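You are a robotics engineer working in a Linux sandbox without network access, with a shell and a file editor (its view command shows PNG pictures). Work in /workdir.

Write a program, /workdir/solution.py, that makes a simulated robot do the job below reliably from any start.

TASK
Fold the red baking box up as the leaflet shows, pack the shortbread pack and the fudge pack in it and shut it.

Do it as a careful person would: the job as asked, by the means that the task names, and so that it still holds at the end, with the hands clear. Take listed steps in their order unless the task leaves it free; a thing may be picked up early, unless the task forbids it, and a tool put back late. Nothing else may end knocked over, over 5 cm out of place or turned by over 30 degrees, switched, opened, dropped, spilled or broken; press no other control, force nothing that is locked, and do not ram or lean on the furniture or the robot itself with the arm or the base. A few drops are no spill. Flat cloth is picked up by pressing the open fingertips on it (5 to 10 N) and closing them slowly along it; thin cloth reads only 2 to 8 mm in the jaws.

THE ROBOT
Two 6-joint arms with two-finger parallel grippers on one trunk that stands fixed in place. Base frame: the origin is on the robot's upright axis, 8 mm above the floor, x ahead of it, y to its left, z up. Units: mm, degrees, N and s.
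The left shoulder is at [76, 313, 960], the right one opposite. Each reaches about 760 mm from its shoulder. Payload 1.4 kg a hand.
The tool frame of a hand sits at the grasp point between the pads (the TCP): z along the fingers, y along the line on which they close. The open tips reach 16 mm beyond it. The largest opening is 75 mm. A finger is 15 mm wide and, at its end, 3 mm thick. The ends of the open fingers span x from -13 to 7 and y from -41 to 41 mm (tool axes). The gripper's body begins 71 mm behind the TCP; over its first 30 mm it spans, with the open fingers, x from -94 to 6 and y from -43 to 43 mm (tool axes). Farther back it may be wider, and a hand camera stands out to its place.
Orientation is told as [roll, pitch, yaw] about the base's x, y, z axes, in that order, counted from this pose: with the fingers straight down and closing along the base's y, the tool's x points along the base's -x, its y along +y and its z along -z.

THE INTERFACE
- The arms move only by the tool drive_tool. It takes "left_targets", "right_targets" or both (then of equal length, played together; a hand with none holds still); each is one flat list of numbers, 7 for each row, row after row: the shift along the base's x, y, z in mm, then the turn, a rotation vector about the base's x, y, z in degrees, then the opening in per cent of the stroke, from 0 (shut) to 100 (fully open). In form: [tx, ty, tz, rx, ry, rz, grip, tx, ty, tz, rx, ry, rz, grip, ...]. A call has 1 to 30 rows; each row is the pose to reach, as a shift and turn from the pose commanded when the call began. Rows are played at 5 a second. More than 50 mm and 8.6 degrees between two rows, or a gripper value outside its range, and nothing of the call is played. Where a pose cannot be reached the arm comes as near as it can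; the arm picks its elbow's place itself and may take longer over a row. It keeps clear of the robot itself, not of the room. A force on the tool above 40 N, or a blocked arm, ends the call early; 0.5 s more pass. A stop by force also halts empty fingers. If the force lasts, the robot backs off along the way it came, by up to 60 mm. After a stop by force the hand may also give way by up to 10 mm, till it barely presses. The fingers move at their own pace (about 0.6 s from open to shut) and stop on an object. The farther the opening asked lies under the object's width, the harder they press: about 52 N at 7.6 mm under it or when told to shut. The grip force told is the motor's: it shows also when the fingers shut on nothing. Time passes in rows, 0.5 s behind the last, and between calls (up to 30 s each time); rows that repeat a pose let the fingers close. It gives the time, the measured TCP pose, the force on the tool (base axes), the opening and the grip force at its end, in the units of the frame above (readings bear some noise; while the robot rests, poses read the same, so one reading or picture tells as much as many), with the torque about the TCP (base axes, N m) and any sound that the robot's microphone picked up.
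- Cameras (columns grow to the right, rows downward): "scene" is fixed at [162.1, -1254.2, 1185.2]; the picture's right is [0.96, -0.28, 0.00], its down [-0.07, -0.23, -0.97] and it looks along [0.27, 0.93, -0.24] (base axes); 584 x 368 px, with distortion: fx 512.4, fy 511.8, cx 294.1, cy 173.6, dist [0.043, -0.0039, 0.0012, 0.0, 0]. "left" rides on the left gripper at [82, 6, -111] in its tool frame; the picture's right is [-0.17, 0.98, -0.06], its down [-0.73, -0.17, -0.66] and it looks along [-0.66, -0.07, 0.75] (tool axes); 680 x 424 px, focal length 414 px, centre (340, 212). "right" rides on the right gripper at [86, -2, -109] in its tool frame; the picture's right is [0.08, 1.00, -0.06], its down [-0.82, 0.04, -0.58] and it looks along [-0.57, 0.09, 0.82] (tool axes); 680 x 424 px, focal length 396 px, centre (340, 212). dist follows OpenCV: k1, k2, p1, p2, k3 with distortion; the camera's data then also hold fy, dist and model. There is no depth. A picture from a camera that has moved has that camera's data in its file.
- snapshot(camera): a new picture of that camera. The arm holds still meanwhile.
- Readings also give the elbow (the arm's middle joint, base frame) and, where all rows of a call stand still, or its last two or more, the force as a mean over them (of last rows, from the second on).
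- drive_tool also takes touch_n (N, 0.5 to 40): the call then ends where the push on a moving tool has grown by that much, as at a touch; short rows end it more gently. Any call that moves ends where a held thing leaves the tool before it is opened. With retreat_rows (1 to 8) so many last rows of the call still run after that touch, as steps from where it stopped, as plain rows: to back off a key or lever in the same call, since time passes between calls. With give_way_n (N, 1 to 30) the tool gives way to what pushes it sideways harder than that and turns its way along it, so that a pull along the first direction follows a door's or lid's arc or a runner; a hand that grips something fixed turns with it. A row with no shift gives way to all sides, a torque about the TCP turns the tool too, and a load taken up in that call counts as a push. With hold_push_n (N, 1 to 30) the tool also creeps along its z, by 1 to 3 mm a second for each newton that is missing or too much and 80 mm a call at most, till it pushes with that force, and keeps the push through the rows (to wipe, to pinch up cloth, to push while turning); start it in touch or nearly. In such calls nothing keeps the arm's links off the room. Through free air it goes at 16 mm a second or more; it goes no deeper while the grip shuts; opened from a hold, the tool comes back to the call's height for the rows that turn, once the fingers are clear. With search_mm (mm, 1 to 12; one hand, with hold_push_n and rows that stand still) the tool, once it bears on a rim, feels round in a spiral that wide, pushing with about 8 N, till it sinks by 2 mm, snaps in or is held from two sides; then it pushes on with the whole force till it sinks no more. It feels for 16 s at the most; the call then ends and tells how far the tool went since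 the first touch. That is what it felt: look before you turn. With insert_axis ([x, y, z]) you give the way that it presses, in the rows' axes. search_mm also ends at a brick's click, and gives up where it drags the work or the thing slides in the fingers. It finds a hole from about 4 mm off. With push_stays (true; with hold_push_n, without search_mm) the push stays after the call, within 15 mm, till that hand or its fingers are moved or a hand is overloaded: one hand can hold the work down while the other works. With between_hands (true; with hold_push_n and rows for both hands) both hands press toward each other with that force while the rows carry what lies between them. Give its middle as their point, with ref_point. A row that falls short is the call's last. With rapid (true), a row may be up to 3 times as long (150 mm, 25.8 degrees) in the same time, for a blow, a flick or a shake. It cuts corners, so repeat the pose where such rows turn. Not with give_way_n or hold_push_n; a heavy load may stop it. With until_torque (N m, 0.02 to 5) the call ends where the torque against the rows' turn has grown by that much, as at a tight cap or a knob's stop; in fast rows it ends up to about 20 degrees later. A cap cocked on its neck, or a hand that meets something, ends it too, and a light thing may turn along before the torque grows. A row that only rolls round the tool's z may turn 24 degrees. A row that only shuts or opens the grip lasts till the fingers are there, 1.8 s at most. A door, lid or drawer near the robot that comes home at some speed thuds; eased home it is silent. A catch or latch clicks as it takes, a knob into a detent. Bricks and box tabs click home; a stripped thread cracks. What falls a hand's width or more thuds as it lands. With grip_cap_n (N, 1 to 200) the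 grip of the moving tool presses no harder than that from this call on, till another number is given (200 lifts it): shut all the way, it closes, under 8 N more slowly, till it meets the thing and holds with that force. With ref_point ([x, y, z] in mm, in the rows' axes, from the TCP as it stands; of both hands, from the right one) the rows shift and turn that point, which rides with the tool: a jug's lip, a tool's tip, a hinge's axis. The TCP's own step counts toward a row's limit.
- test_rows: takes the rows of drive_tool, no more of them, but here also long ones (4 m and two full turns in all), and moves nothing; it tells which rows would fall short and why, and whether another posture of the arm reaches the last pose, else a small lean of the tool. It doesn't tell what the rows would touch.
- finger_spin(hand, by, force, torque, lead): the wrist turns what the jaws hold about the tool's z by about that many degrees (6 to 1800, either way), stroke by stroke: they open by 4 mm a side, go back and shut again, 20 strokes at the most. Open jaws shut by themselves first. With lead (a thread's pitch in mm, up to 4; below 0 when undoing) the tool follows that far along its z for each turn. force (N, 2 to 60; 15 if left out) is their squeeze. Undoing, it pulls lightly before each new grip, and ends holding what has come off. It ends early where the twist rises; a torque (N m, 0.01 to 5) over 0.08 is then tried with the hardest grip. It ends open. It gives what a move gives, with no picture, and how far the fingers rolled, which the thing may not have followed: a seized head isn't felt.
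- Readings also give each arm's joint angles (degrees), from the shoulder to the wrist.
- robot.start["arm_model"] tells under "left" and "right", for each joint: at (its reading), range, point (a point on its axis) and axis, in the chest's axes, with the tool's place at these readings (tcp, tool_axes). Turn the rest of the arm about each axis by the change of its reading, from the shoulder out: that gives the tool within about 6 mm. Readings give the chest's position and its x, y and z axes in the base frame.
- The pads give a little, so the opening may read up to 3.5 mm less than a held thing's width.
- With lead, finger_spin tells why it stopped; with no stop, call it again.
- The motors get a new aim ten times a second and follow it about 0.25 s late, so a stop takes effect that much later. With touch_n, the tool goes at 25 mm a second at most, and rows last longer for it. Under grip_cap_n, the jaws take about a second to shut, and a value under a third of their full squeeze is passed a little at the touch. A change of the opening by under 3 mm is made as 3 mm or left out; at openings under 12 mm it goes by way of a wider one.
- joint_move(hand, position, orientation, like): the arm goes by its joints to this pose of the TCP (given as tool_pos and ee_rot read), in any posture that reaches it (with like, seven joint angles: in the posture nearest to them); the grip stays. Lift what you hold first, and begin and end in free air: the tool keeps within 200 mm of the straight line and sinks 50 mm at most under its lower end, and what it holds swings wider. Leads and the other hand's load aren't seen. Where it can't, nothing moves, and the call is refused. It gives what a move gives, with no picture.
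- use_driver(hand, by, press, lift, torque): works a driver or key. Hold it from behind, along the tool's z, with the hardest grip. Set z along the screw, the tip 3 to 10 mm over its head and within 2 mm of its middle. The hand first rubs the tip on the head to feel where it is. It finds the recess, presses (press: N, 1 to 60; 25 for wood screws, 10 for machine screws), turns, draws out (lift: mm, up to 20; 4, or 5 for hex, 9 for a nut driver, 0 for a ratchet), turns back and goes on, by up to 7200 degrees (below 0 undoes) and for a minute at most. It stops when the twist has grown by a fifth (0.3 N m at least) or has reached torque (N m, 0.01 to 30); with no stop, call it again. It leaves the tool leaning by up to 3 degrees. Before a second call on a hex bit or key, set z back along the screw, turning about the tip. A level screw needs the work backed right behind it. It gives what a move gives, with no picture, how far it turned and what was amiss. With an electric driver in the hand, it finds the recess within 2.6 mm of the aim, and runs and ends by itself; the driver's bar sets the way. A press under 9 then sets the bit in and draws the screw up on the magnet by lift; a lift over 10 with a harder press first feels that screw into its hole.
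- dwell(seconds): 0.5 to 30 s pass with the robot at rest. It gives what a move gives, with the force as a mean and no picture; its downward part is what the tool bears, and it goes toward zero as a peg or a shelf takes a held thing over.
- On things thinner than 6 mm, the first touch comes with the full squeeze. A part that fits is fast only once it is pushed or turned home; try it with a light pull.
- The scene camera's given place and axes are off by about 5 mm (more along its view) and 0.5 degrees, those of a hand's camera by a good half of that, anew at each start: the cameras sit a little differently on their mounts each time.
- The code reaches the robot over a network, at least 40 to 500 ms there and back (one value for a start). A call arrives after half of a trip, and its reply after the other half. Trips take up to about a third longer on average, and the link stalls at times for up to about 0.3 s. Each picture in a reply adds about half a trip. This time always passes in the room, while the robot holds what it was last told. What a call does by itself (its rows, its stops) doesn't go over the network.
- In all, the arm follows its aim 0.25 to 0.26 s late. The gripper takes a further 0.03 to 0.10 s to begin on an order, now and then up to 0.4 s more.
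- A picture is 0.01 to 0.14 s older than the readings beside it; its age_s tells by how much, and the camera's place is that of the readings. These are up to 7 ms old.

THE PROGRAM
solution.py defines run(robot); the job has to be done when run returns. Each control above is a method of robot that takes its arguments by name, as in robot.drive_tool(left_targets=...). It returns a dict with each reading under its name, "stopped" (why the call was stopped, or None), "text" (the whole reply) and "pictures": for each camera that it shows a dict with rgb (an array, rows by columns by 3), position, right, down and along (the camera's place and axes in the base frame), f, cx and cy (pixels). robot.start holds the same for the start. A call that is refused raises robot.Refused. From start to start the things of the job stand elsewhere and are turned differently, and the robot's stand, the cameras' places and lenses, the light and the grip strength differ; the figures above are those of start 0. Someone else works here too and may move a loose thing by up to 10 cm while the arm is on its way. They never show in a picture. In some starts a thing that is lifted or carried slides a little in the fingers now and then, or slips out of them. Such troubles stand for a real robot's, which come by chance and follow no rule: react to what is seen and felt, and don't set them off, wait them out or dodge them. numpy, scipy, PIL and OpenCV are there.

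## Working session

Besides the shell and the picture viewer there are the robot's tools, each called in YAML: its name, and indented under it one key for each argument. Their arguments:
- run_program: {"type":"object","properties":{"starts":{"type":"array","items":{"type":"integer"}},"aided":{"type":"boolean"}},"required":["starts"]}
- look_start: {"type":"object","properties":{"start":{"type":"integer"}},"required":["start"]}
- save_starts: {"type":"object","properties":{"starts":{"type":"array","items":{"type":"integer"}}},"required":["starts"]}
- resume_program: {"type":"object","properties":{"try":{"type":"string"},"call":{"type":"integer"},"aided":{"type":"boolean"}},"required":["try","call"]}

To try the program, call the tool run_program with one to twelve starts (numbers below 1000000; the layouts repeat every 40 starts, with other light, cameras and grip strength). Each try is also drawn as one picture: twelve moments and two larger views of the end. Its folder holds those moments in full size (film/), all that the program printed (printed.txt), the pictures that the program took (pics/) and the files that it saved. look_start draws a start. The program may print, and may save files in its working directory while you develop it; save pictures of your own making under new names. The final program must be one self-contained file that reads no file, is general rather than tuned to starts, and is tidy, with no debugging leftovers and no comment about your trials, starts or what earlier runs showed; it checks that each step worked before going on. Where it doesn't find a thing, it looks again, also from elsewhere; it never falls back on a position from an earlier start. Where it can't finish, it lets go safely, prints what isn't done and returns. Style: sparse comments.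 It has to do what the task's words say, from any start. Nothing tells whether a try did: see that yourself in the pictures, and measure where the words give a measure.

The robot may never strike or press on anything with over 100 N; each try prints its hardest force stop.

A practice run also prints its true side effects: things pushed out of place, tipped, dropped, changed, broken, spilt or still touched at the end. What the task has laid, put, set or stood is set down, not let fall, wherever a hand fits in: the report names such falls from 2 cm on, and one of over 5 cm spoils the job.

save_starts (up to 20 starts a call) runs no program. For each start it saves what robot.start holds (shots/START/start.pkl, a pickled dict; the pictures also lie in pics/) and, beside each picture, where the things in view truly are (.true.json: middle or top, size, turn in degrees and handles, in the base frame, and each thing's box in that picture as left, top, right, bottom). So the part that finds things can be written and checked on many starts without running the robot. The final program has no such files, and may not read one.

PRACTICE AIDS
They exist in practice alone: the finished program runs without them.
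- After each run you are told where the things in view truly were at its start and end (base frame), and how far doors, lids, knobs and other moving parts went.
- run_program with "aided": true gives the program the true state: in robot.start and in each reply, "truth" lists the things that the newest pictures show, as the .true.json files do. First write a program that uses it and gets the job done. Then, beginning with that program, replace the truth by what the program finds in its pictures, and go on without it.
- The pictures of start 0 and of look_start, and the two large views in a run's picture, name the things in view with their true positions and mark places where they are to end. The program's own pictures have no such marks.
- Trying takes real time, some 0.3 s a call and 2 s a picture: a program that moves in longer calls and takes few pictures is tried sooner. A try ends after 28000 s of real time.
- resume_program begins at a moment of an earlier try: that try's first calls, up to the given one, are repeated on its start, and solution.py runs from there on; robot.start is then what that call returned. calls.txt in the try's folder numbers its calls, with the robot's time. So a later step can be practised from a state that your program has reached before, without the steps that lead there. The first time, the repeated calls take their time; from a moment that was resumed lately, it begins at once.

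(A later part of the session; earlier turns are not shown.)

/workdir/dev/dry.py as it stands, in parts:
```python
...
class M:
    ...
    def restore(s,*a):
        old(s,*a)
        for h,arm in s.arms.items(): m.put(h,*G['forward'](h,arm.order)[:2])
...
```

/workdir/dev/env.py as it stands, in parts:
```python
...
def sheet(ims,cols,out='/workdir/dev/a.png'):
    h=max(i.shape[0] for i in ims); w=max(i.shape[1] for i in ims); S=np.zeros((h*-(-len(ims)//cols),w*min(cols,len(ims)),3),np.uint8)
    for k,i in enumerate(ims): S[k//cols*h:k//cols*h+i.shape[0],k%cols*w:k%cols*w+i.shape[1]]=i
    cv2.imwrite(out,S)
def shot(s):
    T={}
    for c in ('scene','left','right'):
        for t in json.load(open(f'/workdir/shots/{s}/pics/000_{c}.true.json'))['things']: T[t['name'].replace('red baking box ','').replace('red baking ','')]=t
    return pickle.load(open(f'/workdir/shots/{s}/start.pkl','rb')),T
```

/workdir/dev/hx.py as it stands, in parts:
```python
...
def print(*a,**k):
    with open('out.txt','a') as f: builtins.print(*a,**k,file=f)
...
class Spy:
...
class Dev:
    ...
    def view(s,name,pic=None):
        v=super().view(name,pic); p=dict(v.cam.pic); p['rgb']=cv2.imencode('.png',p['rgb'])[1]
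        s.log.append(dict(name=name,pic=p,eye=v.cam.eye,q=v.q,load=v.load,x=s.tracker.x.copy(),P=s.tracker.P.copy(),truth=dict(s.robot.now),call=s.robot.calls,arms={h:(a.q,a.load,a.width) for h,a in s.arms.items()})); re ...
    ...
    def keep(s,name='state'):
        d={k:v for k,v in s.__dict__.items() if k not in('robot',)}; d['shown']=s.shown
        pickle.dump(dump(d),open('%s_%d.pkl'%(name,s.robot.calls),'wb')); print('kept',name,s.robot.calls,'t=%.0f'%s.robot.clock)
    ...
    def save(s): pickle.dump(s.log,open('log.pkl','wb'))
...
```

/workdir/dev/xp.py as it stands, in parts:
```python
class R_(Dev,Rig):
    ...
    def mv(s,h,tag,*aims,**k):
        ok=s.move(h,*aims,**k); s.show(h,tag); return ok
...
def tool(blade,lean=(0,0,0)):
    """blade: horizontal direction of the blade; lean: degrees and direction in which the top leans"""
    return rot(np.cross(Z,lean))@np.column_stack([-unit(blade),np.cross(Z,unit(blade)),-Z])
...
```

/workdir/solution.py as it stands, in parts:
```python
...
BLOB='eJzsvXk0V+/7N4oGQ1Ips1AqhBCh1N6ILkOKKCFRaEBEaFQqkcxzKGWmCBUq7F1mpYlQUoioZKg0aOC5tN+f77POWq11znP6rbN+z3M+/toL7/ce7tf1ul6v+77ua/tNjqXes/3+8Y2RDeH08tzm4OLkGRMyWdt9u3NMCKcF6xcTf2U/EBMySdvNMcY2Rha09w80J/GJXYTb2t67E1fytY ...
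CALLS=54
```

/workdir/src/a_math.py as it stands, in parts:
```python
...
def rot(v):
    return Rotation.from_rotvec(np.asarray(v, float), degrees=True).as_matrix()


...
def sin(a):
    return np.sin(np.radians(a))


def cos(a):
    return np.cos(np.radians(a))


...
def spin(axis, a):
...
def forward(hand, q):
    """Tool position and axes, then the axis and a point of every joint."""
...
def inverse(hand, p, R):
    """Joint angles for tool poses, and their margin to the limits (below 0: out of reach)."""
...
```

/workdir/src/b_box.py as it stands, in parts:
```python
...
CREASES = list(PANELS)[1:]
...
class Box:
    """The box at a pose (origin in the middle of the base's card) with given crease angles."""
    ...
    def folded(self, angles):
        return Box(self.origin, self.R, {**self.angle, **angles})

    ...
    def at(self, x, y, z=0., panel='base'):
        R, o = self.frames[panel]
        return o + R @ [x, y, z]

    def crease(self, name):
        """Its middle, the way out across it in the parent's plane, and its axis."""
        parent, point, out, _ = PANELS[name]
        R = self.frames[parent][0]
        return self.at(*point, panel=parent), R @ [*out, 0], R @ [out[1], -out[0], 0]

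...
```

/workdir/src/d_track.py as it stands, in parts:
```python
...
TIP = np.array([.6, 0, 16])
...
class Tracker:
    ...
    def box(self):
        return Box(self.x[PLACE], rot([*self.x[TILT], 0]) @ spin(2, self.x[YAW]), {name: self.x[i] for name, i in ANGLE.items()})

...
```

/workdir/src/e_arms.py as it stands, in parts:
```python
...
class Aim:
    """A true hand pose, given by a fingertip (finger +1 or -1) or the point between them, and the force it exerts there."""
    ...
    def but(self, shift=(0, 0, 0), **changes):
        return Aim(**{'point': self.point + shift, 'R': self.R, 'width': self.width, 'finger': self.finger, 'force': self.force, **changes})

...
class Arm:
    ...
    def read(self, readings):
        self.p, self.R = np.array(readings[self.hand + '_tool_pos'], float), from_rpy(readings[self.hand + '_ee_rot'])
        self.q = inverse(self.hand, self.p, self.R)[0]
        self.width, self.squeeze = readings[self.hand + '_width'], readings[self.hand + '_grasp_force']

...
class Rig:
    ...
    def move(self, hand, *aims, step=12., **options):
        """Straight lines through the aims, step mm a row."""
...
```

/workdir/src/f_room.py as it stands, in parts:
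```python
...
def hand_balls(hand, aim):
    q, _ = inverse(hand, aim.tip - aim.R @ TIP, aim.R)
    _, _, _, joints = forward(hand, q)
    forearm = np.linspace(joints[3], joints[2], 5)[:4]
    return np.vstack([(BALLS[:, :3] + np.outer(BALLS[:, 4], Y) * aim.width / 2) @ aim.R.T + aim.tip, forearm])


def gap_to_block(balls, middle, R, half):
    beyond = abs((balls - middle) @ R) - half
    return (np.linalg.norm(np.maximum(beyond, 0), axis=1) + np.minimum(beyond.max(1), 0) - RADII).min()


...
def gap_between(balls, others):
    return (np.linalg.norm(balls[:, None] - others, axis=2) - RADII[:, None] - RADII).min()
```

```bash
cd /workdir/dev && cat hx.py xp.py x1.py mk.sh o.sh dry.py env.py
```

```text
# ---- development harness
import pickle, builtins, os
np.set_printoptions(precision=1,suppress=True,linewidth=170)
def print(*a,**k):
    with open('out.txt','a') as f: builtins.print(*a,**k,file=f)
TRUE={'left side':'left side','right side':'right side','left front ear':'left front ear','right front ear':'right front ear','left back ear':'left back ear','right back ear':'right back ear','front wall':'front','wall top':'rim','inner wall':'inner','back wall':'back','lid':'lid','left lid wing':'left wing','right lid wing':'right wing','lid flap':'flap'}
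def short(n): return ''.join(w[0] for w in n.split()).upper() if ' ' in n else n
def fv(v,f='%.0f'): return '('+' '.join(f%x for x in v)+')'
class Spy:
    def __init__(s,r): s.r=r; s.start=r.start; s.Refused=r.Refused; s.T={}; s.calls=0; s.clock=0; s.note(r.start)
    def note(s,r):
        s.now={t['name'].replace('red baking box ','').replace('red baking ',''):t for t in r.get('truth') or []}; s.T.update(s.now); s.clock=r.get('clock',s.clock); s.last=r if 'clock' in r else getattr(s,'last',r)
        ex={k:v for k,v in r.items() if not k.startswith(('left_','right_','chest')) and k not in('text','clock','truth','pictures','taken','arm_model','stops so far') and 'joints allow' not in k and 'mean' not in k and v is not None}
        if ex and 'clock' in r and s.calls: print('  !',s.calls,str(r['stopped'][:90] if r.get('stopped') else ex).replace('out of reach, approached as far as the arm can','short')[:260])
        return r
    def __getattr__(s,k):
        def f(**a): s.calls+=1; return s.note(getattr(s.r,k)(**a))
        return f
    def angles(s): return {TRUE[k]:t['now'] for k,t in s.now.items() if k in TRUE}
class Dev:
    log=[]; shown={}
    def view(s,name,pic=None):
        v=super().view(name,pic); p=dict(v.cam.pic); p['rgb']=cv2.imencode('.png',p['rgb'])[1]
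        s.log.append(dict(name=name,pic=p,eye=v.cam.eye,q=v.q,load=v.load,x=s.tracker.x.copy(),P=s.tracker.P.copy(),truth=dict(s.robot.now),call=s.robot.calls,arms={h:(a.q,a.load,a.width) for h,a in s.arms.items()})); return v
    def inject(s):
        for n,a in s.robot.angles().items(): s.tracker.expect(n,a,.4)
    def boot(s):
        T=s.robot.T; t=s.tracker; st=s.robot.start
        t.x[PLACE]=T['box']['centre']; t.x[YAW]=T['box']['yaw']
        if 'lid' in T and (np.array(T['lid']['centre'])-t.x[PLACE])@t.box.R[:,1]<0: t.x[YAW]+=180
        t.P[PLACE,PLACE]=.3; t.P[YAW,YAW]=.1
        for h in HANDS: s.mount[h]=mount_error(st['pictures'][h],s.arms[h].p,s.arms[h].R,s.arms[h].width)[0]
    def cal(s,h,wide=False):
        v=s.view(h); s.inject(); a=s.arms[h].now().tip-s.tracker.box.origin if h in HANDS else 0
        k=s.tracker.update([v],(60,60,40,30,20,12,8,6,4,3,3) if wide else (16,12,8,6,4,3,3)); s.log[-1]['post']=s.tracker.x.copy()
        print('cal',h,'#%d'%(len(s.log)-1),'%.2f'%k,fv(s.arms[h].now().tip-s.tracker.box.origin-a,'%.1f') if h in HANDS else '')
    def show(s,h,tag=''):
        a=s.arms[h]; b=s.tracker.box; f=a.aim.finger if a.aim else 0; n=a.now(f); out=''
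        for k,v in s.robot.angles().items():
            if abs(v-s.shown.get(k,0))>.45: out+=' %s=%.1f'%(short(k),v); s.shown[k]=v
        t=s.robot.now.get('box')
        if t:
            d=np.r_[b.R.T@(t['centre']-b.origin),(t['yaw']-b.yaw+90)%180-90,t['tilt']]
            if abs(d).max()>=1: out+=' dB'+fv(d)
        print(s.robot.calls,tag,h[0],'at',fv(b.R.T@(n.point-b.origin)),'e',fv(b.R.T@(n.point-a.aim.point)) if a.aim else '','r',fv(b.R.T@rvec_(n.R@a.aim.R.T)) if a.aim else '','F',fv(b.R.T@a.force(f),'%.1f'),'|%.0f'%np.linalg.norm(s.robot.last.get(h+'_contact_force',0)),'w%.0f/%.0f'%(a.width,a.squeeze),out)
    def keep(s,name='state'):
        d={k:v for k,v in s.__dict__.items() if k not in('robot',)}; d['shown']=s.shown
        pickle.dump(dump(d),open('%s_%d.pkl'%(name,s.robot.calls),'wb')); print('kept',name,s.robot.calls,'t=%.0f'%s.robot.clock)
    def restore(s,blob,calls):
        import base64,zlib
        s.__dict__.update(undump(pickle.loads(zlib.decompress(base64.b64decode(blob))),{})); s.robot.calls=calls
        for a in s.arms.values(): a.tracker=s.tracker
    def save(s): pickle.dump(s.log,open('log.pkl','wb'))
rvec_=rotvec
def dump(o):
    if isinstance(o,np.ndarray): return ('@nd',o.tolist())
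    if isinstance(o,np.generic): return o.item()
    if isinstance(o,dict): return {k:dump(v) for k,v in o.items()}
    if isinstance(o,(list,tuple)): return type(o)(dump(v) for v in o)
    if hasattr(o,'__dict__'): return ('@obj',type(o).__name__,dump({k:v for k,v in o.__dict__.items() if not(k=='tracker' and type(o).__name__=='Arm')}))
    return o
def undump(o,m):
    if isinstance(o,tuple) and o and isinstance(o[0],str):
        if o[0]=='@nd': return np.array(o[1])
        if o[0]=='@obj': x=object.__new__(globals()[o[1]]); x.__dict__.update(undump(o[2],m)); return x
    if isinstance(o,dict): return {k:undump(v,m) for k,v in o.items()}
    if isinstance(o,(list,tuple)): return type(o)(undump(v,m) for v in o)
    return o
def frame(z,y):
    z=unit(z); y=unit(y-z*(y@z)); return np.column_stack([np.cross(y,z),y,z])
class R_(Dev,Rig):
    def look(s,h,wide=False):
        v=s.view(h); s.inject(); t=s.tracker; T=s.robot.now.get('box')
        if T:
            for i,val,sp in ((0,T['centre'][0],.4),(1,T['centre'][1],.4),(YAW,t.x[YAW]+(T['yaw']-t.x[YAW]+90)%180-90,.35)):
                t.P[i]=t.P[:,i]=0; t.x[i]=val; t.P[i,i]=sp**2
        k=t.update([v],(60,60,40,30,20,12,8,6,4,3,3) if wide else (16,12,8,6,4,3,3)); s.log[-1]['post']=t.x.copy()
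        if k<.8: print('look',h,'#%d'%(len(s.log)-1),'%.2f'%k)
    def margin(s,h,*aims): return min(s.tracker.joints_for(h,a.tip,a.R)[1] for a in aims)
    def mv(s,h,tag,*aims,**k):
        ok=s.move(h,*aims,**k); s.show(h,tag); return ok
    def park(s,h):
        a=s.arms[h].now(); s.move(h,a.but(shift=Z*max(0,s.tracker.box.origin[2]+110-a.point[2])),step=25)
        s.travel({h:Aim([s.tracker.box.origin[0]-20,330*SIDE[h],900],DOWN@spin(2,45*SIDE[h]),75)})
def pick(g,h,pt,Rs): return max(Rs,key=lambda R:g.tracker.joints_for(h,pt,R)[1])
def tool(blade,lean=(0,0,0)):
    """blade: horizontal direction of the blade; lean: degrees and direction in which the top leans"""
    return rot(np.cross(Z,lean))@np.column_stack([-unit(blade),np.cross(Z,unit(blade)),-Z])
def hold(g,h,xy,R,press=22,z=90):
    A=lambda z,f=0:Aim(g.tracker.box.at(*xy,z),R,0,force=-f*Z)
    g.travel({h:A(z).but(width=75)}); g.look(h,True)
    g.move(h,A(z),A(15)); g.move(h,A(1.5),A(1.5,3),step=4); g.mv(h,'hold',A(1.5,press))
def pinch(g,h,name,L,along=0,cap=11,press=22,n=2,lean=12,r0=-4):
    c,u,ax=g.tracker.box.crease(name); sg=np.sign((shoulder(h)-c)@ax); f=np.sign(tool(-ax*sg)[:,1]@u)
    def B(roll,w,bb,dz=0,press=0,push=0):
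        c,u,ax=g.tracker.box.crease(name); d=ax*sg
        return Aim(c+along*d-u*bb+Z*(1.5+dz+5.5*sin(lean)),rot(ax*roll)@tool(-d,d*lean),w,-f,-press*Z-push*u)
    W=74; b0=W-L
    g.travel({h:B(-2.5,W,b0-6,80)}); g.look(h,True)
    g.move(h,B(-2.5,W,b0-6,14)); g.look(h)
    for s in (0,11,22,30)[:n]:
        r=r0 if s<6 else -1; b0=W-L*cos(s)
        g.move(h,B(-2.5,W,b0-6,12),B(r,W,b0-5),B(r,W,b0-4,0,4),B(r,W,b0,0,4,4),B(r,W,b0,0,4,4),B(r,W,b0,0,press,4),step=6)
        c,u,ax=g.tracker.box.crease(name); bb=(c-g.arms[h].now(-f).point)@u
        w=bb*cos(27)+L*cos(100-27)+1.5; wn=bb+L*cos(s)
        def S(roll): a=B(roll,w,bb,0,press,4.5); return a.but(shift=-a.R[:,1]*a.finger*max(0,wn-w-roll/3)/2)
        g.move(h,S(r),S(r),grip_cap_n=cap,step=30)
        g.mv(h,'roll',*[S(r+j) for j in range(5)],S(27),step=3)
        g.move(h,B(27,W,bb,0,press/2),B(27,W,bb,12),B(0,W,b0-6,12),grip_cap_n=200)
    g.show(h,'up')
def flatten(g,h,name,L,along=0,lean=12,top=138,M=195):
    c,u,ax=g.tracker.box.crease(name); sg=np.sign((shoulder(h)-c)@ax); d=ax*sg; R=tool(-d,d*lean); f=np.sign(R[:,1]@u); r=L-10
    P=lambda o,z,F=(0,0,0):Aim(c+along*d+u*o+Z*z,R,60,f,F)
    def A(a,F): return P(L*cos(a)+1.5,L*sin(a)-10,-F*u+.2*F*Z*cos(a)) if a<90 else P(r*cos(a)+1.5*sin(a),r*sin(a)-4*cos(a),F*(-u*sin(a)+Z*cos(a)))
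    g.mv(h,'upright',A(25,0),A(35,2),A(55,M/L),A(75,M/L),A(90,M/L),step=6)
    g.mv(h,'over',*[A(a,M/r*.95) for a in (105,120,135)],step=4)
    g.mv(h,'flat',*[A(a,M/r*.95) for a in np.linspace(135,top,4)],step=4)
    g.mv(h,'free',A(135,2.5),P(0,L-8),P(20,L-8),P(20,L+25))
    if g.shown.get(name,90)<70: raise SystemExit
def ear(g,h,s,e,lean=38,z=12,w=9):
    b=g.tracker.box; d=e*b.R[:,1]; u=b.R[:,0]*s; R=tool(-d,d*lean); f=-np.sign(R[:,1]@u)
    A=lambda x,y,z,w,roll=0,F=(0,0):Aim(g.tracker.box.at(s*x,e*y,z),rot(np.cross(Z,u)*roll)@R,w,f,b.R@[s*F[0],e*F[1],0])
    g.travel({h:A(50,126,80,75)}); g.look(h)
    g.move(h,A(116,130,60,0,10),A(108,130,z,0,18))
    g.mv(h,'in1',A(91,130,z,0,18,(-.5,0)),A(72,127,z,0,18,(-1.8,0)),step=5)
    g.mv(h,'in2',A(54,118,z,0,18,(-1,-.5)),A(44,102,z,0,18,(-.3,-1)),step=5)
    g.mv(h,'in3',A(44,104,z+6,20),A(44,104,z+6,75),A(44,80,z+6,75,0,(0,-1)),A(49,64,z+6,75,0,(0,-1)),step=6)
    if w: g.mv(h,'squeeze',A(52,58,z+6,66),A(88-w,54,z+6,w),step=3)
    g.mv(h,'free',A(47,60,z+6,75),A(44,80,z+10,75),A(44,115,z+20,75),A(44,115,80,75))
def drag(g,h,goal):
    a=g.arms[h].aim; d=np.r_[goal-g.tracker.box.origin[:2],0]; p=g.arms[h].now().point+d
    for k in range(3):
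        d=(p-g.arms[h].now().point)*[1,1,0]
        if np.linalg.norm(d)<4: break
        g.mv(h,'drag',g.arms[h].aim.but(shift=d,force=a.force+5*unit(d)),step=6)
    g.mv(h,'hold',g.arms[h].now().but(R=a.R,width=0,force=-22*Z,shift=-2*Z))
def run(robot):
    g=R_(Spy(robot)); g.restore(BLOB,CALLS)
    try:
        for s in (1,-1): ear(g,'right',s,-1,w=42)
        g.keep()
        pinch(g,'right','inner',44.3,0,n=1); g.look('right')
        g.keep(); g.view('scene')
    except SystemExit: pass
    finally: g.save()
#!/bin/bash
# usage: mk.sh exp.py [state file]
cd /workdir; cat src/*.py dev/hx.py dev/xp.py dev/$1 > solution.py
if [ -n "$2" ]; then python3 - $2 >> solution.py <<'P'
import sys,zlib,base64,re
print("BLOB=%r\nCALLS=%s"%(base64.b64encode(zlib.compress(open(sys.argv[1],'rb').read())).decode(),re.findall(r'_(\d+)\.pkl',sys.argv[1])[0]))
P
else echo "BLOB=None" >> solution.py; fi
#!/bin/bash
d=$(ls -d /workdir/runs/* | tail -1); echo $d; date +%d_%T; cat $d/out.txt; tail -5 $d/printed.txt
[ -n "$1" ] && python3 /workdir/dev/mont.py $(basename $d) "$@"
exit 0
import sys,builtins,pickle,json,os
import numpy as np
s=int(sys.argv[1]); os.chdir('/tmp')
G={}; exec(compile(open('/workdir/solution.py').read(),'/workdir/solution.py','exec'),G)
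st=pickle.load(open(f'/workdir/shots/{s}/start.pkl','rb'))
tr=[t for c in('scene','left','right') for t in json.load(open(f'/workdir/shots/{s}/pics/000_{c}.true.json'))['things']]
st['truth']=tr if not G['BLOB'] else []
class M:
    class Refused(Exception): pass
    start=st; cur=dict(st,stopped=None); n=0; rows=0
    def rep(m): return {k:v for k,v in m.cur.items() if k.startswith(('left_','right_')) or k in('clock','stopped','truth')}
    def snapshot(m,camera): m.n+=1; return dict(pictures={camera:dict(st['pictures'][camera])},truth=st['truth'])
    def put(m,h,p,R): m.cur[h+'_tool_pos']=p; m.cur[h+'_ee_rot']=G['to_rpy'](R); return G['inverse'](h,p,R)
    def dwell(m,seconds): m.n+=1; return m.rep()
    def drive_tool(m,**k):
        m.n+=1
        for h in('left','right'):
            if h+'_targets' in k:
                p0=np.array(m.cur[h+'_tool_pos']); R0=G['from_rpy'](m.cur[h+'_ee_rot']); w=[]; rows=np.reshape(k[h+'_targets'],(-1,7)); m.rows+=len(rows); last=np.zeros(7)
                for r in rows:
                    w.append(m.put(h,p0+r[:3],G['rot'](r[3:6])@R0)); m.cur[h+"_width"]=max(r[6]*.75,64*(k.get("grip_cap_n",200)<20))
                    assert np.linalg.norm(r[:3]-last[:3])<50 and np.linalg.norm(G['rotvec'](G['rot'](r[3:6])@G['rot'](last[3:6]).T))<8.6; last=r
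                q,g=min(w,key=lambda a:a[1])
                if g<2: print(' limit',m.n,h,q.round(),round(g,1))
        return m.rep()
m=M()
if G['BLOB']:
    old=G['Dev'].restore
    def restore(s,*a):
        old(s,*a)
        for h,arm in s.arms.items(): m.put(h,*G['forward'](h,arm.order)[:2])
    G['Dev'].restore=restore
G['print']=print if len(sys.argv)>2 else lambda *a,**k:None
G['R_'].look=lambda s,*a,**k:None
last={}; worst={}
def check(g,h,a):
    B=G['hand_balls'](h,a); last[h]=B; o=G['OTHER'][h]; r=G['RADII']; b=g.tracker.box
    if o not in last: last[o]=G['hand_balls'](o,g.arms[o].aim or g.arms[o].now())
    big=r>10.5; d={'trunk':G['gap_to_trunk'](B)-10,'hand':G['gap_between'](B,last[o]),'table':(B[:,2]-r)[big].min()-b.origin[2]+10,'joint':g.tracker.joints_for(h,a.tip,a.R)[1]+12}
    P=b.edges(B[0])[0]; D=np.linalg.norm(P[:,None]-B[big],axis=2)-r[big]; d['box']=D.min()+12
    for k,v in d.items(): worst[k]=min(worst.get(k,99),v)
def wrapf(name):
    f=getattr(G['Rig'],name)
    def w(g,*a,**k):
        worst.clear(); G['_g']=g
        if name=='travel':
            for h,aim in a[0].items():
                arm=g.arms[h]; q0=arm.q; q1=g.tracker.joints_for(h,aim.tip,aim.R)[0]
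                for t in np.linspace(0,1,15): check(g,h,G['Aim'](*g.tracker.true_pose(h,q0+(q1-q0)*t)[:2],aim.width))
        r=f(g,*a,**k); bad={k:round(v-{'trunk':-10,'hand':0,'table':10}.get(k,12)) for k,v in worst.items() if v<18}
        if bad:
            import traceback; print(' ',m.n,name,[(x.name,x.lineno) for x in traceback.extract_stack() if 'solution' in x.filename and x.name!='mv'][-1],a[0] if name=='move' else list(a[0]),bad)
        return r
    setattr(G['Rig'],name,w)
wrapf('move'); wrapf('travel'); oo=G['Arm'].orders
def orders(arm,aims):
    for a in aims: check(G['_g'],arm.hand,a)
    return oo(arm,aims)
G['Arm'].orders=orders; on=G['Arm'].now
G['Arm'].now=lambda arm,finger=0: G['Aim'](arm.aim.tip+arm.aim.R[:,1]*finger*arm.aim.width/2,arm.aim.R,arm.aim.width,finger) if arm.aim else on(arm,finger)
G['Dev'].cal=lambda s,*a,**k:None; G['Dev'].save=lambda s:None
G['run'](m); print('calls',m.n,'rows',m.rows)
import glob,pickle,sys,json
for _f in sorted(glob.glob('/workdir/src/*.py')): exec(compile(open(_f).read(),_f,'exec'))
exec(open('/workdir/dev/hx.py').read()); from builtins import print
def rundir(n=''): return sorted(glob.glob('/workdir/runs/%s*'%n))[-1]
def runlog(n=''): return pickle.load(open(rundir(n)+'/log.pkl','rb'))
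def mkview(e):
    p=dict(e['pic']); p['rgb']=cv2.imdecode(p['rgb'],1); c=Camera(p); c.eye=e['eye']; return View(e['name'],c,e['q'],e['load'])
def overlay(v,t,sc=1):
    im=cv2.resize(np.ascontiguousarray(v.cam.pic['rgb'][:,:,::-1]),None,fx=sc,fy=sc,interpolation=cv2.INTER_AREA)
    if t is not None:
        i,P,uv,n=v.rims(t.camera(v)[0],t.box); m,f=v.search(uv,n,3)
        for u,ok in zip(uv,f&(abs(m)<1.5)): cv2.circle(im,tuple(np.round((u+.5)*sc-.5).astype(int).tolist()),1,(0,255,0) if ok else (255,60,0),-1)
    return im
def sheet(ims,cols,out='/workdir/dev/a.png'):
    h=max(i.shape[0] for i in ims); w=max(i.shape[1] for i in ims); S=np.zeros((h*-(-len(ims)//cols),w*min(cols,len(ims)),3),np.uint8)
    for k,i in enumerate(ims): S[k//cols*h:k//cols*h+i.shape[0],k%cols*w:k%cols*w+i.shape[1]]=i
    cv2.imwrite(out,S)
def shot(s):
    T={}
    for c in ('scene','left','right'):
        for t in json.load(open(f'/workdir/shots/{s}/pics/000_{c}.true.json'))['things']: T[t['name'].replace('red baking box ','').replace('red baking ','')]=t
    return pickle.load(open(f'/workdir/shots/{s}/start.pkl','rb')),T
```

View /workdir/dev/a.png

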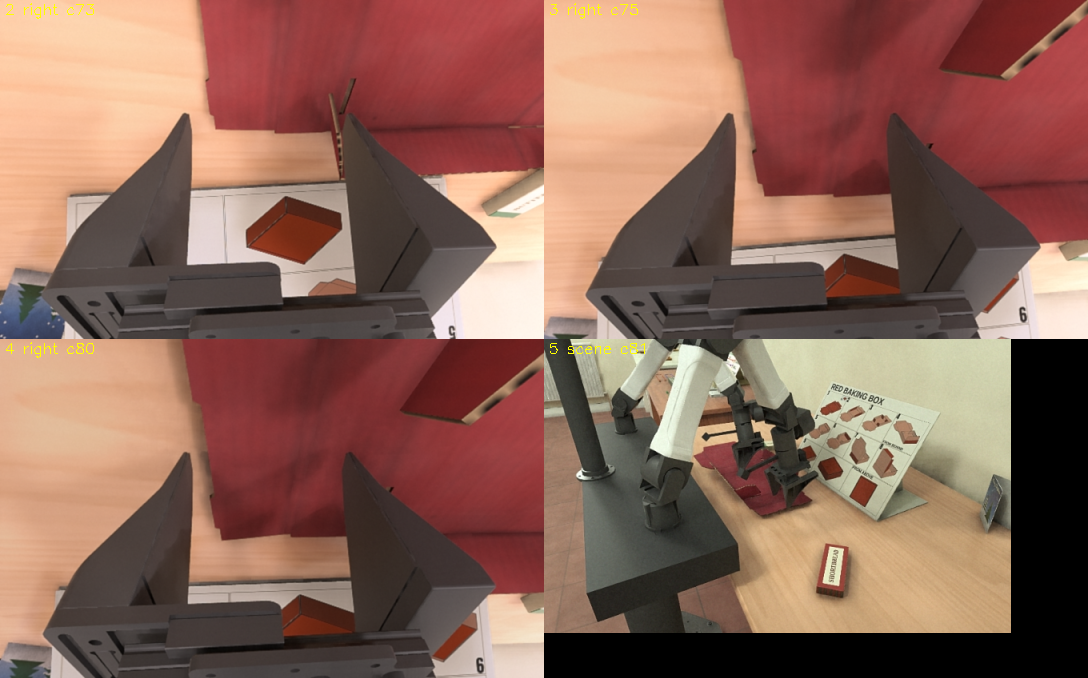

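```bash
cd /workdir && ./dev/o.sh; ls runs/046_start51 runs/046_start51/film; sed -n 52,72p runs/046_start51/calls.txt | cut -c1-150; cat dev/mont.py; python3 - <<'P'
exec(open('/workdir/dev/env.py').read())
st,T=shot(11)
for k,v in T.items(): print(k,{a:b for a,b in v.items() if a!='name'})
P
```

```text
/workdir/runs/046_start51
04_14:23:32
  ! 57 {'the right forearm leant on something, up to 6 N': ''}
58 in1 r at (63 -128 8) e (-9 -1 -4) r (-0 2 -0) F (-1.0 -0.2 0.8) |11 w0/39  RFE=36.9
59 in2 r at (41 -101 10) e (-3 1 -2) r (0 1 0) F (0.1 0.7 0.0) |6 w0/39  RFE=81.0 RS=80.4
60 in3 r at (47 -61 20) e (-2 3 2) r (0 1 0) F (0.4 0.5 0.1) |3 w75/0  RFE=125.7 RS=72.6
61 squeeze r at (50 -58 16) e (4 -4 -2) r (-0 -0 -0) F (-0.5 0.9 -1.2) |5 w42/1  RFE=132.1 RS=85.4
62 free r at (45 -116 78) e (1 -1 -2) r (-0 0 -0) F (-0.0 0.2 0.1) |2 w74/0  RFE=73.0 RS=77.1
66 in1 r at (-66 -127 13) e (6 0 1) r (-0 -1 0) F (1.4 0.1 -0.4) |5 w0/39  LFE=37.2 LS=78.9
67 in2 r at (-42 -99 13) e (2 3 1) r (1 -1 0) F (-0.7 -0.4 1.7) |3 w0/39  LFE=84.5 LS=80.1
68 in3 r at (-49 -62 17) e (0 2 -1) r (1 -0 0) F (0.1 0.7 -1.3) |2 w75/0  LFE=127.6 LS=70.9
69 squeeze r at (-53 -57 14) e (-7 -3 -4) r (-1 2 -0) F (0.5 -0.3 2.0) |4 w42/0  LFE=138.6 LS=80.5
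70 free r at (-42 -116 81) e (2 -1 1) r (-0 -1 0) F (0.1 0.8 -1.6) |2 w75/0  LFE=59.9 LS=58.7
kept state 70 t=159
78 roll r at (-3 -126 7) e (-3 5 -1) r (-1 1 -0) F (0.3 6.0 -24.1) |27 w62/9  inner=25.9 rim=14.4
79 up r at (-1 -124 13) e (-1 -1 -2) r (-0 -0 0) F (-0.3 -0.1 1.0) |4 w74/0  inner=7.5 rim=0.1
kept state 80 t=178
runs/046_start51:
calls.txt
film
film.png
log.pkl
out.txt
pics
printed.txt
solution.py
state_70.pkl
state_80.pkl

runs/046_start51/film:
00_75s.png
01_81s.png
02_92s.png
03_98s.png
04_105s.png
05_118s.png
06_127s.png
07_143s.png
08_152s.png
09_162s.png
10_179s.png
11_179s.png
52 111.3 s drive_tool
53 113.0 s drive_tool
54 115.7 s drive_tool
55 118.1 s drive_tool
56 118.5 s snapshot
57 121.3 s drive_tool
58 123.8 s drive_tool
59 126.5 s drive_tool
60 130.4 s drive_tool
61 133.8 s drive_tool
62 137.3 s drive_tool
63 140.2 s drive_tool
64 140.6 s snapshot
65 143.3 s drive_tool
66 145.8 s drive_tool
67 148.4 s drive_tool
68 152.3 s drive_tool
69 155.2 s drive_tool
70 158.7 s drive_tool
71 162.1 s drive_tool
72 163.4 s drive_tool
# mont.py run sel cols scale [overlay]
exec(open('/workdir/dev/env.py').read())
a=sys.argv[1:]+[None]*5; L=runlog(a[0] or ''); sel=a[1] or ':'
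idx=eval('list(range(len(L)))[%s]'%sel) if ':' in sel else eval('[%s]'%sel); ims=[]
for i in idx:
    e=L[i]; t=None
    if a[4]: t=Tracker(); t.x=e.get('post',e['x'])
    im=overlay(mkview(e),t,float(a[3] or .65)); cv2.putText(im,'%d %s c%d'%(i,e['name'],e['call']),(4,14),0,.5,(0,255,255)); ims.append(im)
sheet(ims,int(a[2] or 3))
box {'centre': [349.0, -44.0, 743.0], 'size': [173.0, 183.0, 3.0], 'yaw': 1.0, 'tilt': 0, 'foot_top_z': [741.0, 744.0], 'box': [411, 26, 668, 215]}
shortbread pack {'centre': [352.0, -476.0, 751.0], 'size': [135.0, 52.0, 20.0], 'yaw': 47.0, 'tilt': 0, 'foot_top_z': [741.0, 761.0], 'box': [0, 0, 147, 146]}
inside {'top': [349.0, -42.0, 744.0], 'size': [146.0, 146.0], 'yaw': 1.0}
fudge pack {'centre': [570.0, 185.0, 751.0], 'size': [135.0, 52.0, 20.0], 'yaw': 167.0, 'tilt': 0, 'foot_top_z': [741.0, 761.0], 'box': [548, 262, 651, 332]}
inner wall {'centre': [352.0, -214.0, 743.0], 'handles': [[352.0, -230.0, 743.0]], 'moves': 'turns', 'axis': [-1.0, -0.02, 0.0], 'pivot': [352.0, -190.0, 743.0], 'now': 0.0, 'shut_open': [90.0, 0.0], 'box': [322, 13, 404, 188]}
wall top {'centre': [351.0, -187.0, 743.0], 'moves': 'turns', 'axis': [-1.0, -0.02, 0.0], 'pivot': [351.0, -184.0, 743.0], 'now': -0.0, 'shut_open': [90.0, 0.0], 'box': [364, 19, 412, 189]}
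front wall {'centre': [351.0, -160.0, 743.0], 'moves': 'turns', 'axis': [-1.0, -0.02, 0.0], 'pivot': [351.0, -136.0, 743.0], 'now': -0.0, 'shut_open': [90.0, 0.0], 'box': [368, 15, 470, 197]}
left front ear {'centre': [241.0, -163.0, 743.0], 'handles': [[251.0, -186.0, 743.0]], 'moves': 'turns', 'axis': [-1.0, -0.02, 0.0], 'pivot': [239.0, -134.0, 743.0], 'now': -0.0, 'shut_open': [90.0, 0.0], 'box': [404, 0, 484, 24]}
lid flap {'centre': [343.0, 288.0, 743.0], 'handles': [[343.0, 301.0, 743.0]], 'moves': 'turns', 'axis': [1.0, 0.02, 0.0], 'pivot': [344.0, 269.0, 743.0], 'now': 0.0, 'shut_open': [90.0, 0.0]}
right front ear {'centre': [462.0, -160.0, 743.0], 'handles': [[458.0, -182.0, 743.0]], 'moves': 'turns', 'axis': [-1.0, -0.02, 0.0], 'pivot': [462.0, -130.0, 743.0], 'now': -0.0, 'shut_open': [90.0, 0.0], 'box': [355, 191, 412, 226]}
left side {'centre': [238.0, -46.0, 743.0], 'moves': 'turns', 'axis': [-0.02, 1.0, 0.0], 'pivot': [263.0, -45.0, 743.0], 'now': 0.0, 'shut_open': [90.0, 0.0], 'box': [473, 0, 680, 63]}
left lid wing {'centre': [244.0, 184.0, 743.0], 'handles': [[231.0, 194.0, 743.0]], 'moves': 'turns', 'axis': [-0.02, 1.0, 0.0], 'pivot': [263.0, 181.0, 743.0], 'now': 0.0, 'shut_open': [90.0, 0.0]}
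lid {'centre': [345.0, 182.0, 743.0], 'moves': 'turns', 'axis': [1.0, 0.02, 0.0], 'pivot': [347.0, 96.0, 743.0], 'now': 0.0, 'shut_open': [90.0, 0.0], 'box': [598, 116, 680, 226]}
right side {'centre': [460.0, -42.0, 743.0], 'moves': 'turns', 'axis': [0.02, -1.0, 0.0], 'pivot': [436.0, -43.0, 743.0], 'now': 0.0, 'shut_open': [90.0, 0.0], 'box': [401, 196, 556, 243]}
right lid wing {'centre': [446.0, 187.0, 743.0], 'handles': [[459.0, 198.0, 743.0]], 'moves': 'turns', 'axis': [0.02, -1.0, 0.0], 'pivot': [427.0, 184.0, 743.0], 'now': 0.0, 'shut_open': [90.0, 0.0], 'box': [598, 217, 680, 252]}
leaflet {'centre': [650.0, -171.0, 874.0], 'size': [420.0, 193.0, 265.0], 'yaw': -89.0, 'tilt': 0, 'foot_top_z': [741.0, 1007.0], 'box': [193, 245, 435, 418]}
```

View /workdir/start0/pics/000_scene.png

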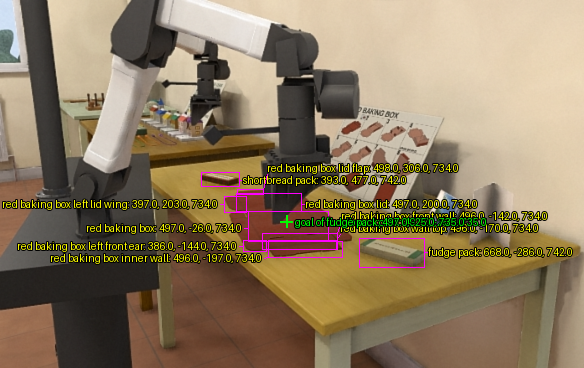

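```bash
cd /workdir && python3 - <<'P'
exec(open('/workdir/dev/env.py').read()); exec(open('/workdir/dev/xp.py').read())
ims=[cv2.imread(f'/workdir/runs/046_start51/film/{n}.png') for n in ('05_118s','06_127s','07_143s','08_152s')]
print(ims[0].shape); sheet([cv2.resize(i,None,fx=.8,fy=.8) for i in ims],2)
b=Box([384,-33,743],np.eye(3),dict.fromkeys(CREASES,0))
s,e,lean=1,-1,38
d=e*b.R[:,1]; u=b.R[:,0]*s; R=tool(-d,d*lean)
for (x,y,z,roll) in ((50,126,80,0),(116,130,60,10),(108,130,12,18)):
    a=Aim(b.at(s*x,e*y,z),rot(np.cross(Z,u)*roll)@R,0); q,m=inverse('right',a.tip-a.R@TIP,a.R); print(q,m); print(forward('right',q)[3].round())
    B=hand_balls('right',a)
    hh=Aim(b.at(-22,72,1.5),tool(X,28*Y),0); print('hand gap',gap_between(B,hand_balls('left',hh)),'leaflet',gap_to_block(B,[650,-171,874],spin(2,-89),[210,96,133]))
P
```

```text
(400, 640, 3)
[  9.7  29.3 103.5  39.6  52.6 -77.8] 40.23534552604974
[[  60. -300.  960.]
 [  80. -297.  960.]
 [ 207. -275. 1190.]
 [ 424. -238. 1067.]
 [ 434. -236.  994.]
 [ 434. -236.  994.]]
hand gap 187.58746737572164 leaflet 67.64071599585111
[  7.3  54.8  64.3  65.1  51.1 -80.8] 22.851626133975415
[[  60. -300.  960.]
 [  80. -297.  960.]
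 [ 294. -270. 1112.]
 [ 535. -239. 1045.]
 [ 530. -240.  972.]
 [ 530. -240.  972.]]
hand gap 194.75916735227398 leaflet -18.73419844358243
[  7.   67.1  53.5  71.9  50.1 -81.3] 15.34512028366268
[[  60. -300.  960.]
 [  80. -298.  960.]
 [ 321. -268. 1063.]
 [ 561. -238.  990.]
 [ 545. -240.  918.]
 [ 545. -240.  918.]]
hand gap 184.2886809437376 leaflet -43.61803793602219
```

View /workdir/dev/a.png

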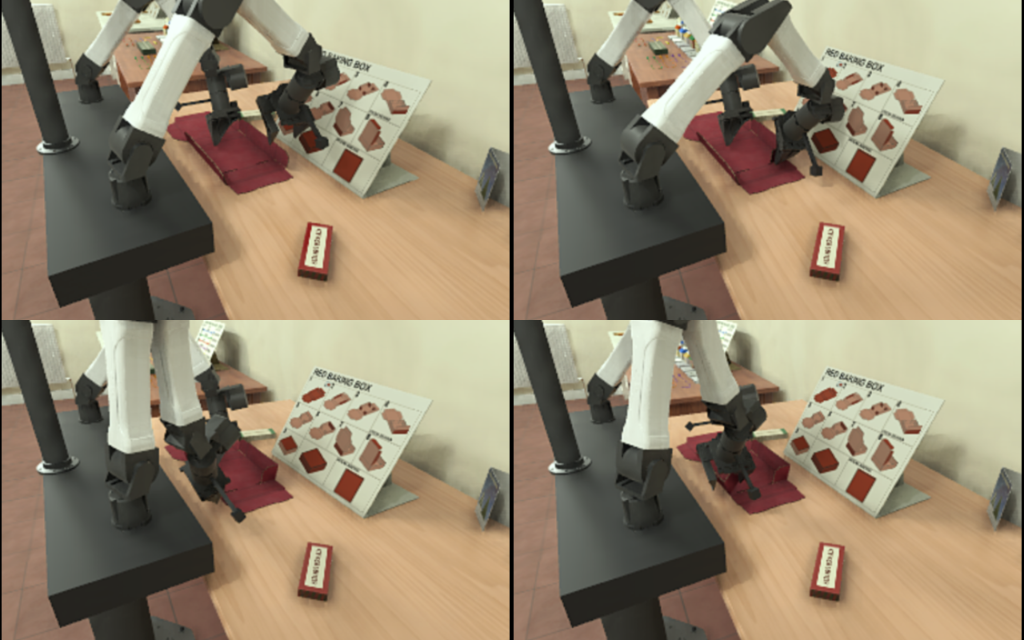

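```bash
cd /workdir/dev && cat >> xp.py <<'P'
def front(g,h,x=0,cap=25):
    b=g.tracker.box; v=b.R[:,1]; bl=b.R[:,0]*np.sign(b.R[0,0]); f=np.sign(tool(bl)[:,1]@v)
    A=lambda y,z,roll,w=0,F=(0,0):Aim(g.tracker.box.at(x,y,z),tool(bl,-v*roll),w,f,v*F[0]+Z*F[1])
    g.move(h,A(-207,25,42)); g.mv(h,'land',A(-207,4,42),A(-205,.5,42,0,(0,-2)),step=6)
    g.mv(h,'scoop',A(-183,.5,42,0,(3,-1)),step=5)
    up=lambda a,r=84:A(-91.6-r*cos(a)-3*sin(a),r*sin(a),42-a*.2,0,(2.4*sin(a)+1*cos(a),2.4*cos(a)))
    g.mv(h,'up30',up(10,88),up(20),up(30),step=8)
    g.mv(h,'up60',up(45),up(60),step=8)
    g.mv(h,'up95',up(75),up(95),step=8)
    def over(a,r=35,F=5.5): return A(-89+r*sin(a)-3*cos(a),48+r*cos(a),22,max(0,r*sin(a)+14-3*cos(a)),(F*cos(a+15),-F*sin(a+15)))
    g.mv(h,'o45',over(30),over(45),step=5)
    g.mv(h,'o75',over(60),over(75),step=5); g.view('scene')
    g.mv(h,'o105',over(90),over(105),step=5); g.view(h)
    if g.shown['rim']+g.shown['inner']<80: raise SystemExit
    g.mv(h,'o135',over(120),over(135).but(R=tool(bl,-v*10),width=34),step=5)
    g.mv(h,'down',A(-68,16,0,27,(0,-3)),step=4)
    g.mv(h,'click',A(-88,16,0,0),A(-88,16,0,0),step=30,grip_cap_n=cap); g.view(h)
    g.mv(h,'open',A(-70,16,0,36),A(-70,70,0,36),grip_cap_n=200); print(g.sounds)
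P
cat > x1.py <<'P'
def run(robot):
    g=R_(Spy(robot)); g.restore(BLOB,CALLS)
    try:
        front(g,'right'); g.keep(); g.view('right'); g.view('scene')
    except SystemExit: pass
    finally: g.save()
P
./mk.sh x1.py runs/046_start51/state_80.pkl && python3 dry.py 11
```

```text
calls 11 rows 49
```

resume_program:
  try: "046_start51"
  call: 80
  aided: true

```text
start 51: the program ran to its end; ended at 197 s after 11 calls; force stops 0; side effects: baking box is still touched; baking box inner is still touched; picture: runs/047_start51/film.png
truly, at the start (base frame, mm): red baking box middle [349.0, -44.0, 743.0], turned 1.0 degrees; shortbread pack middle [352.0, -476.0, 751.0], turned 47.0 degrees; red baking box inside top [349.0, -42.0, 744.0], turned 1.0 degrees; fudge pack middle [570.0, 185.0, 751.0], turned 167.0 degrees; red baking box inner wall middle [352.0, -214.0, 743.0], turned to 0.0 degrees (shut 90.0, open 0.0); red baking box wall top middle [351.0, -187.0, 743.0], turned to -0.0 degrees (shut 90.0, open 0.0); red baking box front wall middle [351.0, -160.0, 743.0], turned to -0.0 degrees (shut 90.0, open 0.0); red baking box left front ear middle [241.0, -163.0, 743.0], turned to -0.0 degrees (shut 90.0, open 0.0); red baking box lid flap middle [343.0, 288.0, 743.0], turned to 0.0 degrees (shut 90.0, open 0.0); red baking box right front ear middle [462.0, -160.0, 743.0], turned to -0.0 degrees (shut 90.0, open 0.0); red baking box left side middle [238.0, -46.0, 743.0], turned to 0.0 degrees (shut 90.0, open 0.0); red baking box right side middle [460.0, -42.0, 743.0], turned to 0.0 degrees (shut 90.0, open 0.0); red baking box left lid wing middle [244.0, 184.0, 743.0], turned to 0.0 degrees (shut 90.0, open 0.0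); red baking box lid middle [345.0, 182.0, 743.0], turned to 0.0 degrees (shut 90.0, open 0.0); leaflet middle [650.0, -171.0, 874.0], turned -89.0 degrees; red baking box right lid wing middle [446.0, 187.0, 743.0], turned to 0.0 degrees (shut 90.0, open 0.0)
truly, at the end (base frame, mm): red baking box middle [384.0, -33.0, 743.0], turned 0.0 degrees; shortbread pack middle [352.0, -476.0, 751.0], turned 47.0 degrees; red baking box inside top [384.0, -31.0, 744.0], turned 0.0 degrees; fudge pack middle [576.0, 186.0, 751.0], turned 167.0 degrees; red baking box wall top middle [385.0, -115.0, 793.0], turned to 40.8 degrees (shut 90.0, open 0.0); red baking box inner wall middle [385.0, -89.0, 800.0], turned to 28.7 degrees (shut 90.0, open 0.0); red baking box front wall middle [385.0, -121.0, 767.0], turned to 98.8 degrees (shut 90.0, open 0.0); red baking box back wall middle [383.0, 83.0, 743.0], turned to 0.0 degrees (shut 90.0, open 0.0); red baking box left back ear middle [289.0, 81.0, 766.0], turned to -1.2 degrees (shut 90.0, open 0.0); red baking box right front ear middle [456.0, -103.0, 773.0], turned to 128.1 degrees (shut 90.0, open 0.0); red baking box left front ear middle [313.0, -104.0, 773.0], turned to 128.7 degrees (shut 90.0, open 0.0); red baking box left side middle [290.0, -34.0, 766.0], turned to 72.7 degrees (shut 90.0, open 0.0); red baking box right back ear middle [477.0, 83.0, 766.0], turned to -1.1 degrees (shut 90.0, open 0.0); red baking box right side middle [478.0, -32.0, 766.0], turned to 73.3 degrees (shut 90.0, open 0.0); red baking box lid middle [382.0, 193.0, 743.0], turned to -0.0 degrees (shut 90.0, open 0.0); red baking box left lid wing middle [281.0, 195.0, 743.0], turned to 0.0 degrees (shut 90.0, open 0.0)
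truly, parts that move: red baking box inner wall turns from 90 (shut) to 0 (open) degrees: 0 at the start, 0 to 28.7 on the way, 28.7 at the end; red baking box wall top turns from 90 (shut) to 0 (open) degrees: -0 at the start, -0.1 to 40.8 on the way, 40.8 at the end; red baking box front wall turns from 90 (shut) to 0 (open) degrees: -0 at the start, -0.1 to 98.8 on the way, 98.8 at the end; red baking box left front ear turns from 90 (shut) to 0 (open) degrees: -0 at the start, -1.2 to 138.6 on the way, 128.7 at the end; red baking box lid flap turns from 90 (shut) to 0 (open) degrees: 0 at the start, 0 to 0 on the way, 0 at the end; red baking box right front ear turns from 90 (shut) to 0 (open) degrees: -0 at the start, -1.1 to 132.1 on the way, 128.1 at the end; red baking box left side turns from 90 (shut) to 0 (open) degrees: 0 at the start, 0 to 80.5 on the way, 72.7 at the end; red baking box right side turns from 90 (shut) to 0 (open) degrees: 0 at the start, 0 to 85.4 on the way, 73.3 at the end
```

```bash
cd /workdir/dev && ./o.sh : 3 .65
```

```text
/workdir/runs/047_start51
04_14:27:01
82 land r at (-0 -206 1) e (-0 -1 0) r (-0 -0 -0) F (0.0 0.3 -2.1) |6 w0/36 
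83 scoop r at (-1 -188 1) e (-1 -5 0) r (0 -0 -0) F (-0.5 5.6 -3.5) |8 w0/36 
84 up30 r at (-2 -172 44) e (-2 -6 2) r (-0 0 -0) F (-0.2 4.7 -0.9) |6 w0/36  inner=24.7 rim=13.5 front=12.7
85 up60 r at (-1 -132 77) e (-1 4 4) r (1 0 0) F (-0.0 2.2 -0.3) |6 w0/36  inner=19.3 rim=9.5 front=50.8 RFE=75.6 LFE=65.0 RS=75.1
86 up95 r at (-1 -83 86) e (-1 4 2) r (1 0 -0) F (0.1 1.5 -0.7) |5 w0/36  inner=17.8 rim=8.2 front=85.5 RFE=88.1 LFE=89.3 RS=73.9
87 o45 r at (-1 -60 74) e (-1 7 1) r (1 -0 0) F (-0.0 1.0 -4.0) |7 w36/1  inner=27.1 rim=17.8 front=96.5 RFE=115.9 LFE=111.0 LS=62.0 RS=73.0
88 o75 r at (-0 -51 63) e (-0 5 5) r (1 -0 0) F (0.2 -0.8 -5.9) |8 w47/2  rim=37.5 inner=28.5 front=98.5 RFE=124.5 LFE=125.5 LS=71.0 RS=71.8
90 o105 r at (1 -50 62) e (1 4 23) r (2 0 -0) F (0.6 -0.2 -11.6) |17 w48/3  rim=39.9 RFE=127.4 LFE=128.1 LS=72.3 RS=73.0
```

View /workdir/dev/a.png

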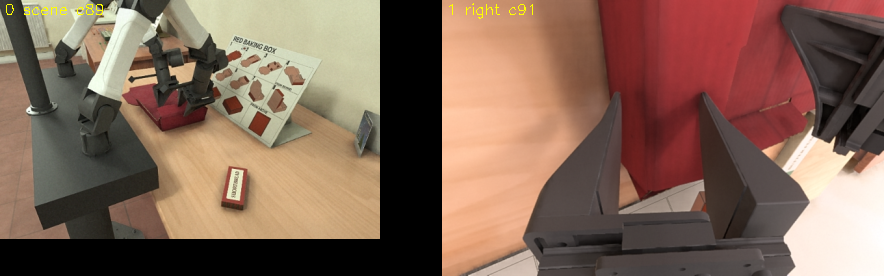

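```bash
cd /workdir/dev && python3 - <<'P'
s=open('xp.py').read(); s=s[:s.index('def front(')]+'''def front(g,h,x=0,cap=25):
    b=g.tracker.box; v=b.R[:,1]; bl=b.R[:,0]*np.sign(b.R[0,0]); f=np.sign(tool(bl)[:,1]@v)
    A=lambda y,z,roll,w=0,F=(0,0):Aim(b.at(x,y,z),tool(bl,-v*roll),w,f,v*F[0]+Z*F[1])
    def C(th,ph,roll,M0=200,M1=200,r=36):
        k=b.folded({'front':th,'rim':ph/2,'inner':ph/2}); p,h0,h1=((b.R.T@(q-b.origin))[1:] for q in (k.at(x,-139.6-r,-1.5,'inner'),k.crease('front')[0],k.at(0,-143,0,'rim')))
        F=np.linalg.solve([(p-h0)[::-1]*[1,-1],(p-h1)[::-1]*[1,-1]],[M0,M1]); F*=min(1,6.5/np.linalg.norm(F))
        return A(p[0]-2.7*sin(th+ph),p[1],roll,max(0,p[0]-h1[0]+16)*(th>30),F)
    g.move(h,A(-207,25,42)); g.mv(h,'land',A(-207,4,42),A(-205,.5,42,0,(0,-2)),step=6)
    g.mv(h,'scoop',A(-183,.5,42,0,(3,-1)),C(10,30,30),step=5)
    g.mv(h,'b60',C(12,45,10),C(12,60,5),step=5)
    g.mv(h,'b90',C(12,75,5),C(12,95,10),step=5)
    g.mv(h,'t45',C(30,95,20),C(45,95,20),step=6)
    g.mv(h,'t70',C(60,95,20),C(70,95,20),step=6)
    g.mv(h,'t85',C(85,95,20),step=6); g.view(h)
    g.mv(h,'p115',C(85,115,20),step=4)
    g.mv(h,'p140',C(86,140,10),step=4)
    if g.shown['rim']+g.shown['inner']<105: raise SystemExit
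    g.mv(h,'down',A(-68,16,0,27,(0,-3)),step=4)
    g.mv(h,'click',A(-88,16,0,0),A(-88,16,0,0),step=30,grip_cap_n=cap); g.view(h)
    g.mv(h,'open',A(-70,16,0,36),A(-70,70,0,36),grip_cap_n=200); print(g.sounds)
'''
open('xp.py','w').write(s)
P
./mk.sh x1.py runs/046_start51/state_80.pkl && python3 dry.py 11
```

```text
calls 11 rows 54
```

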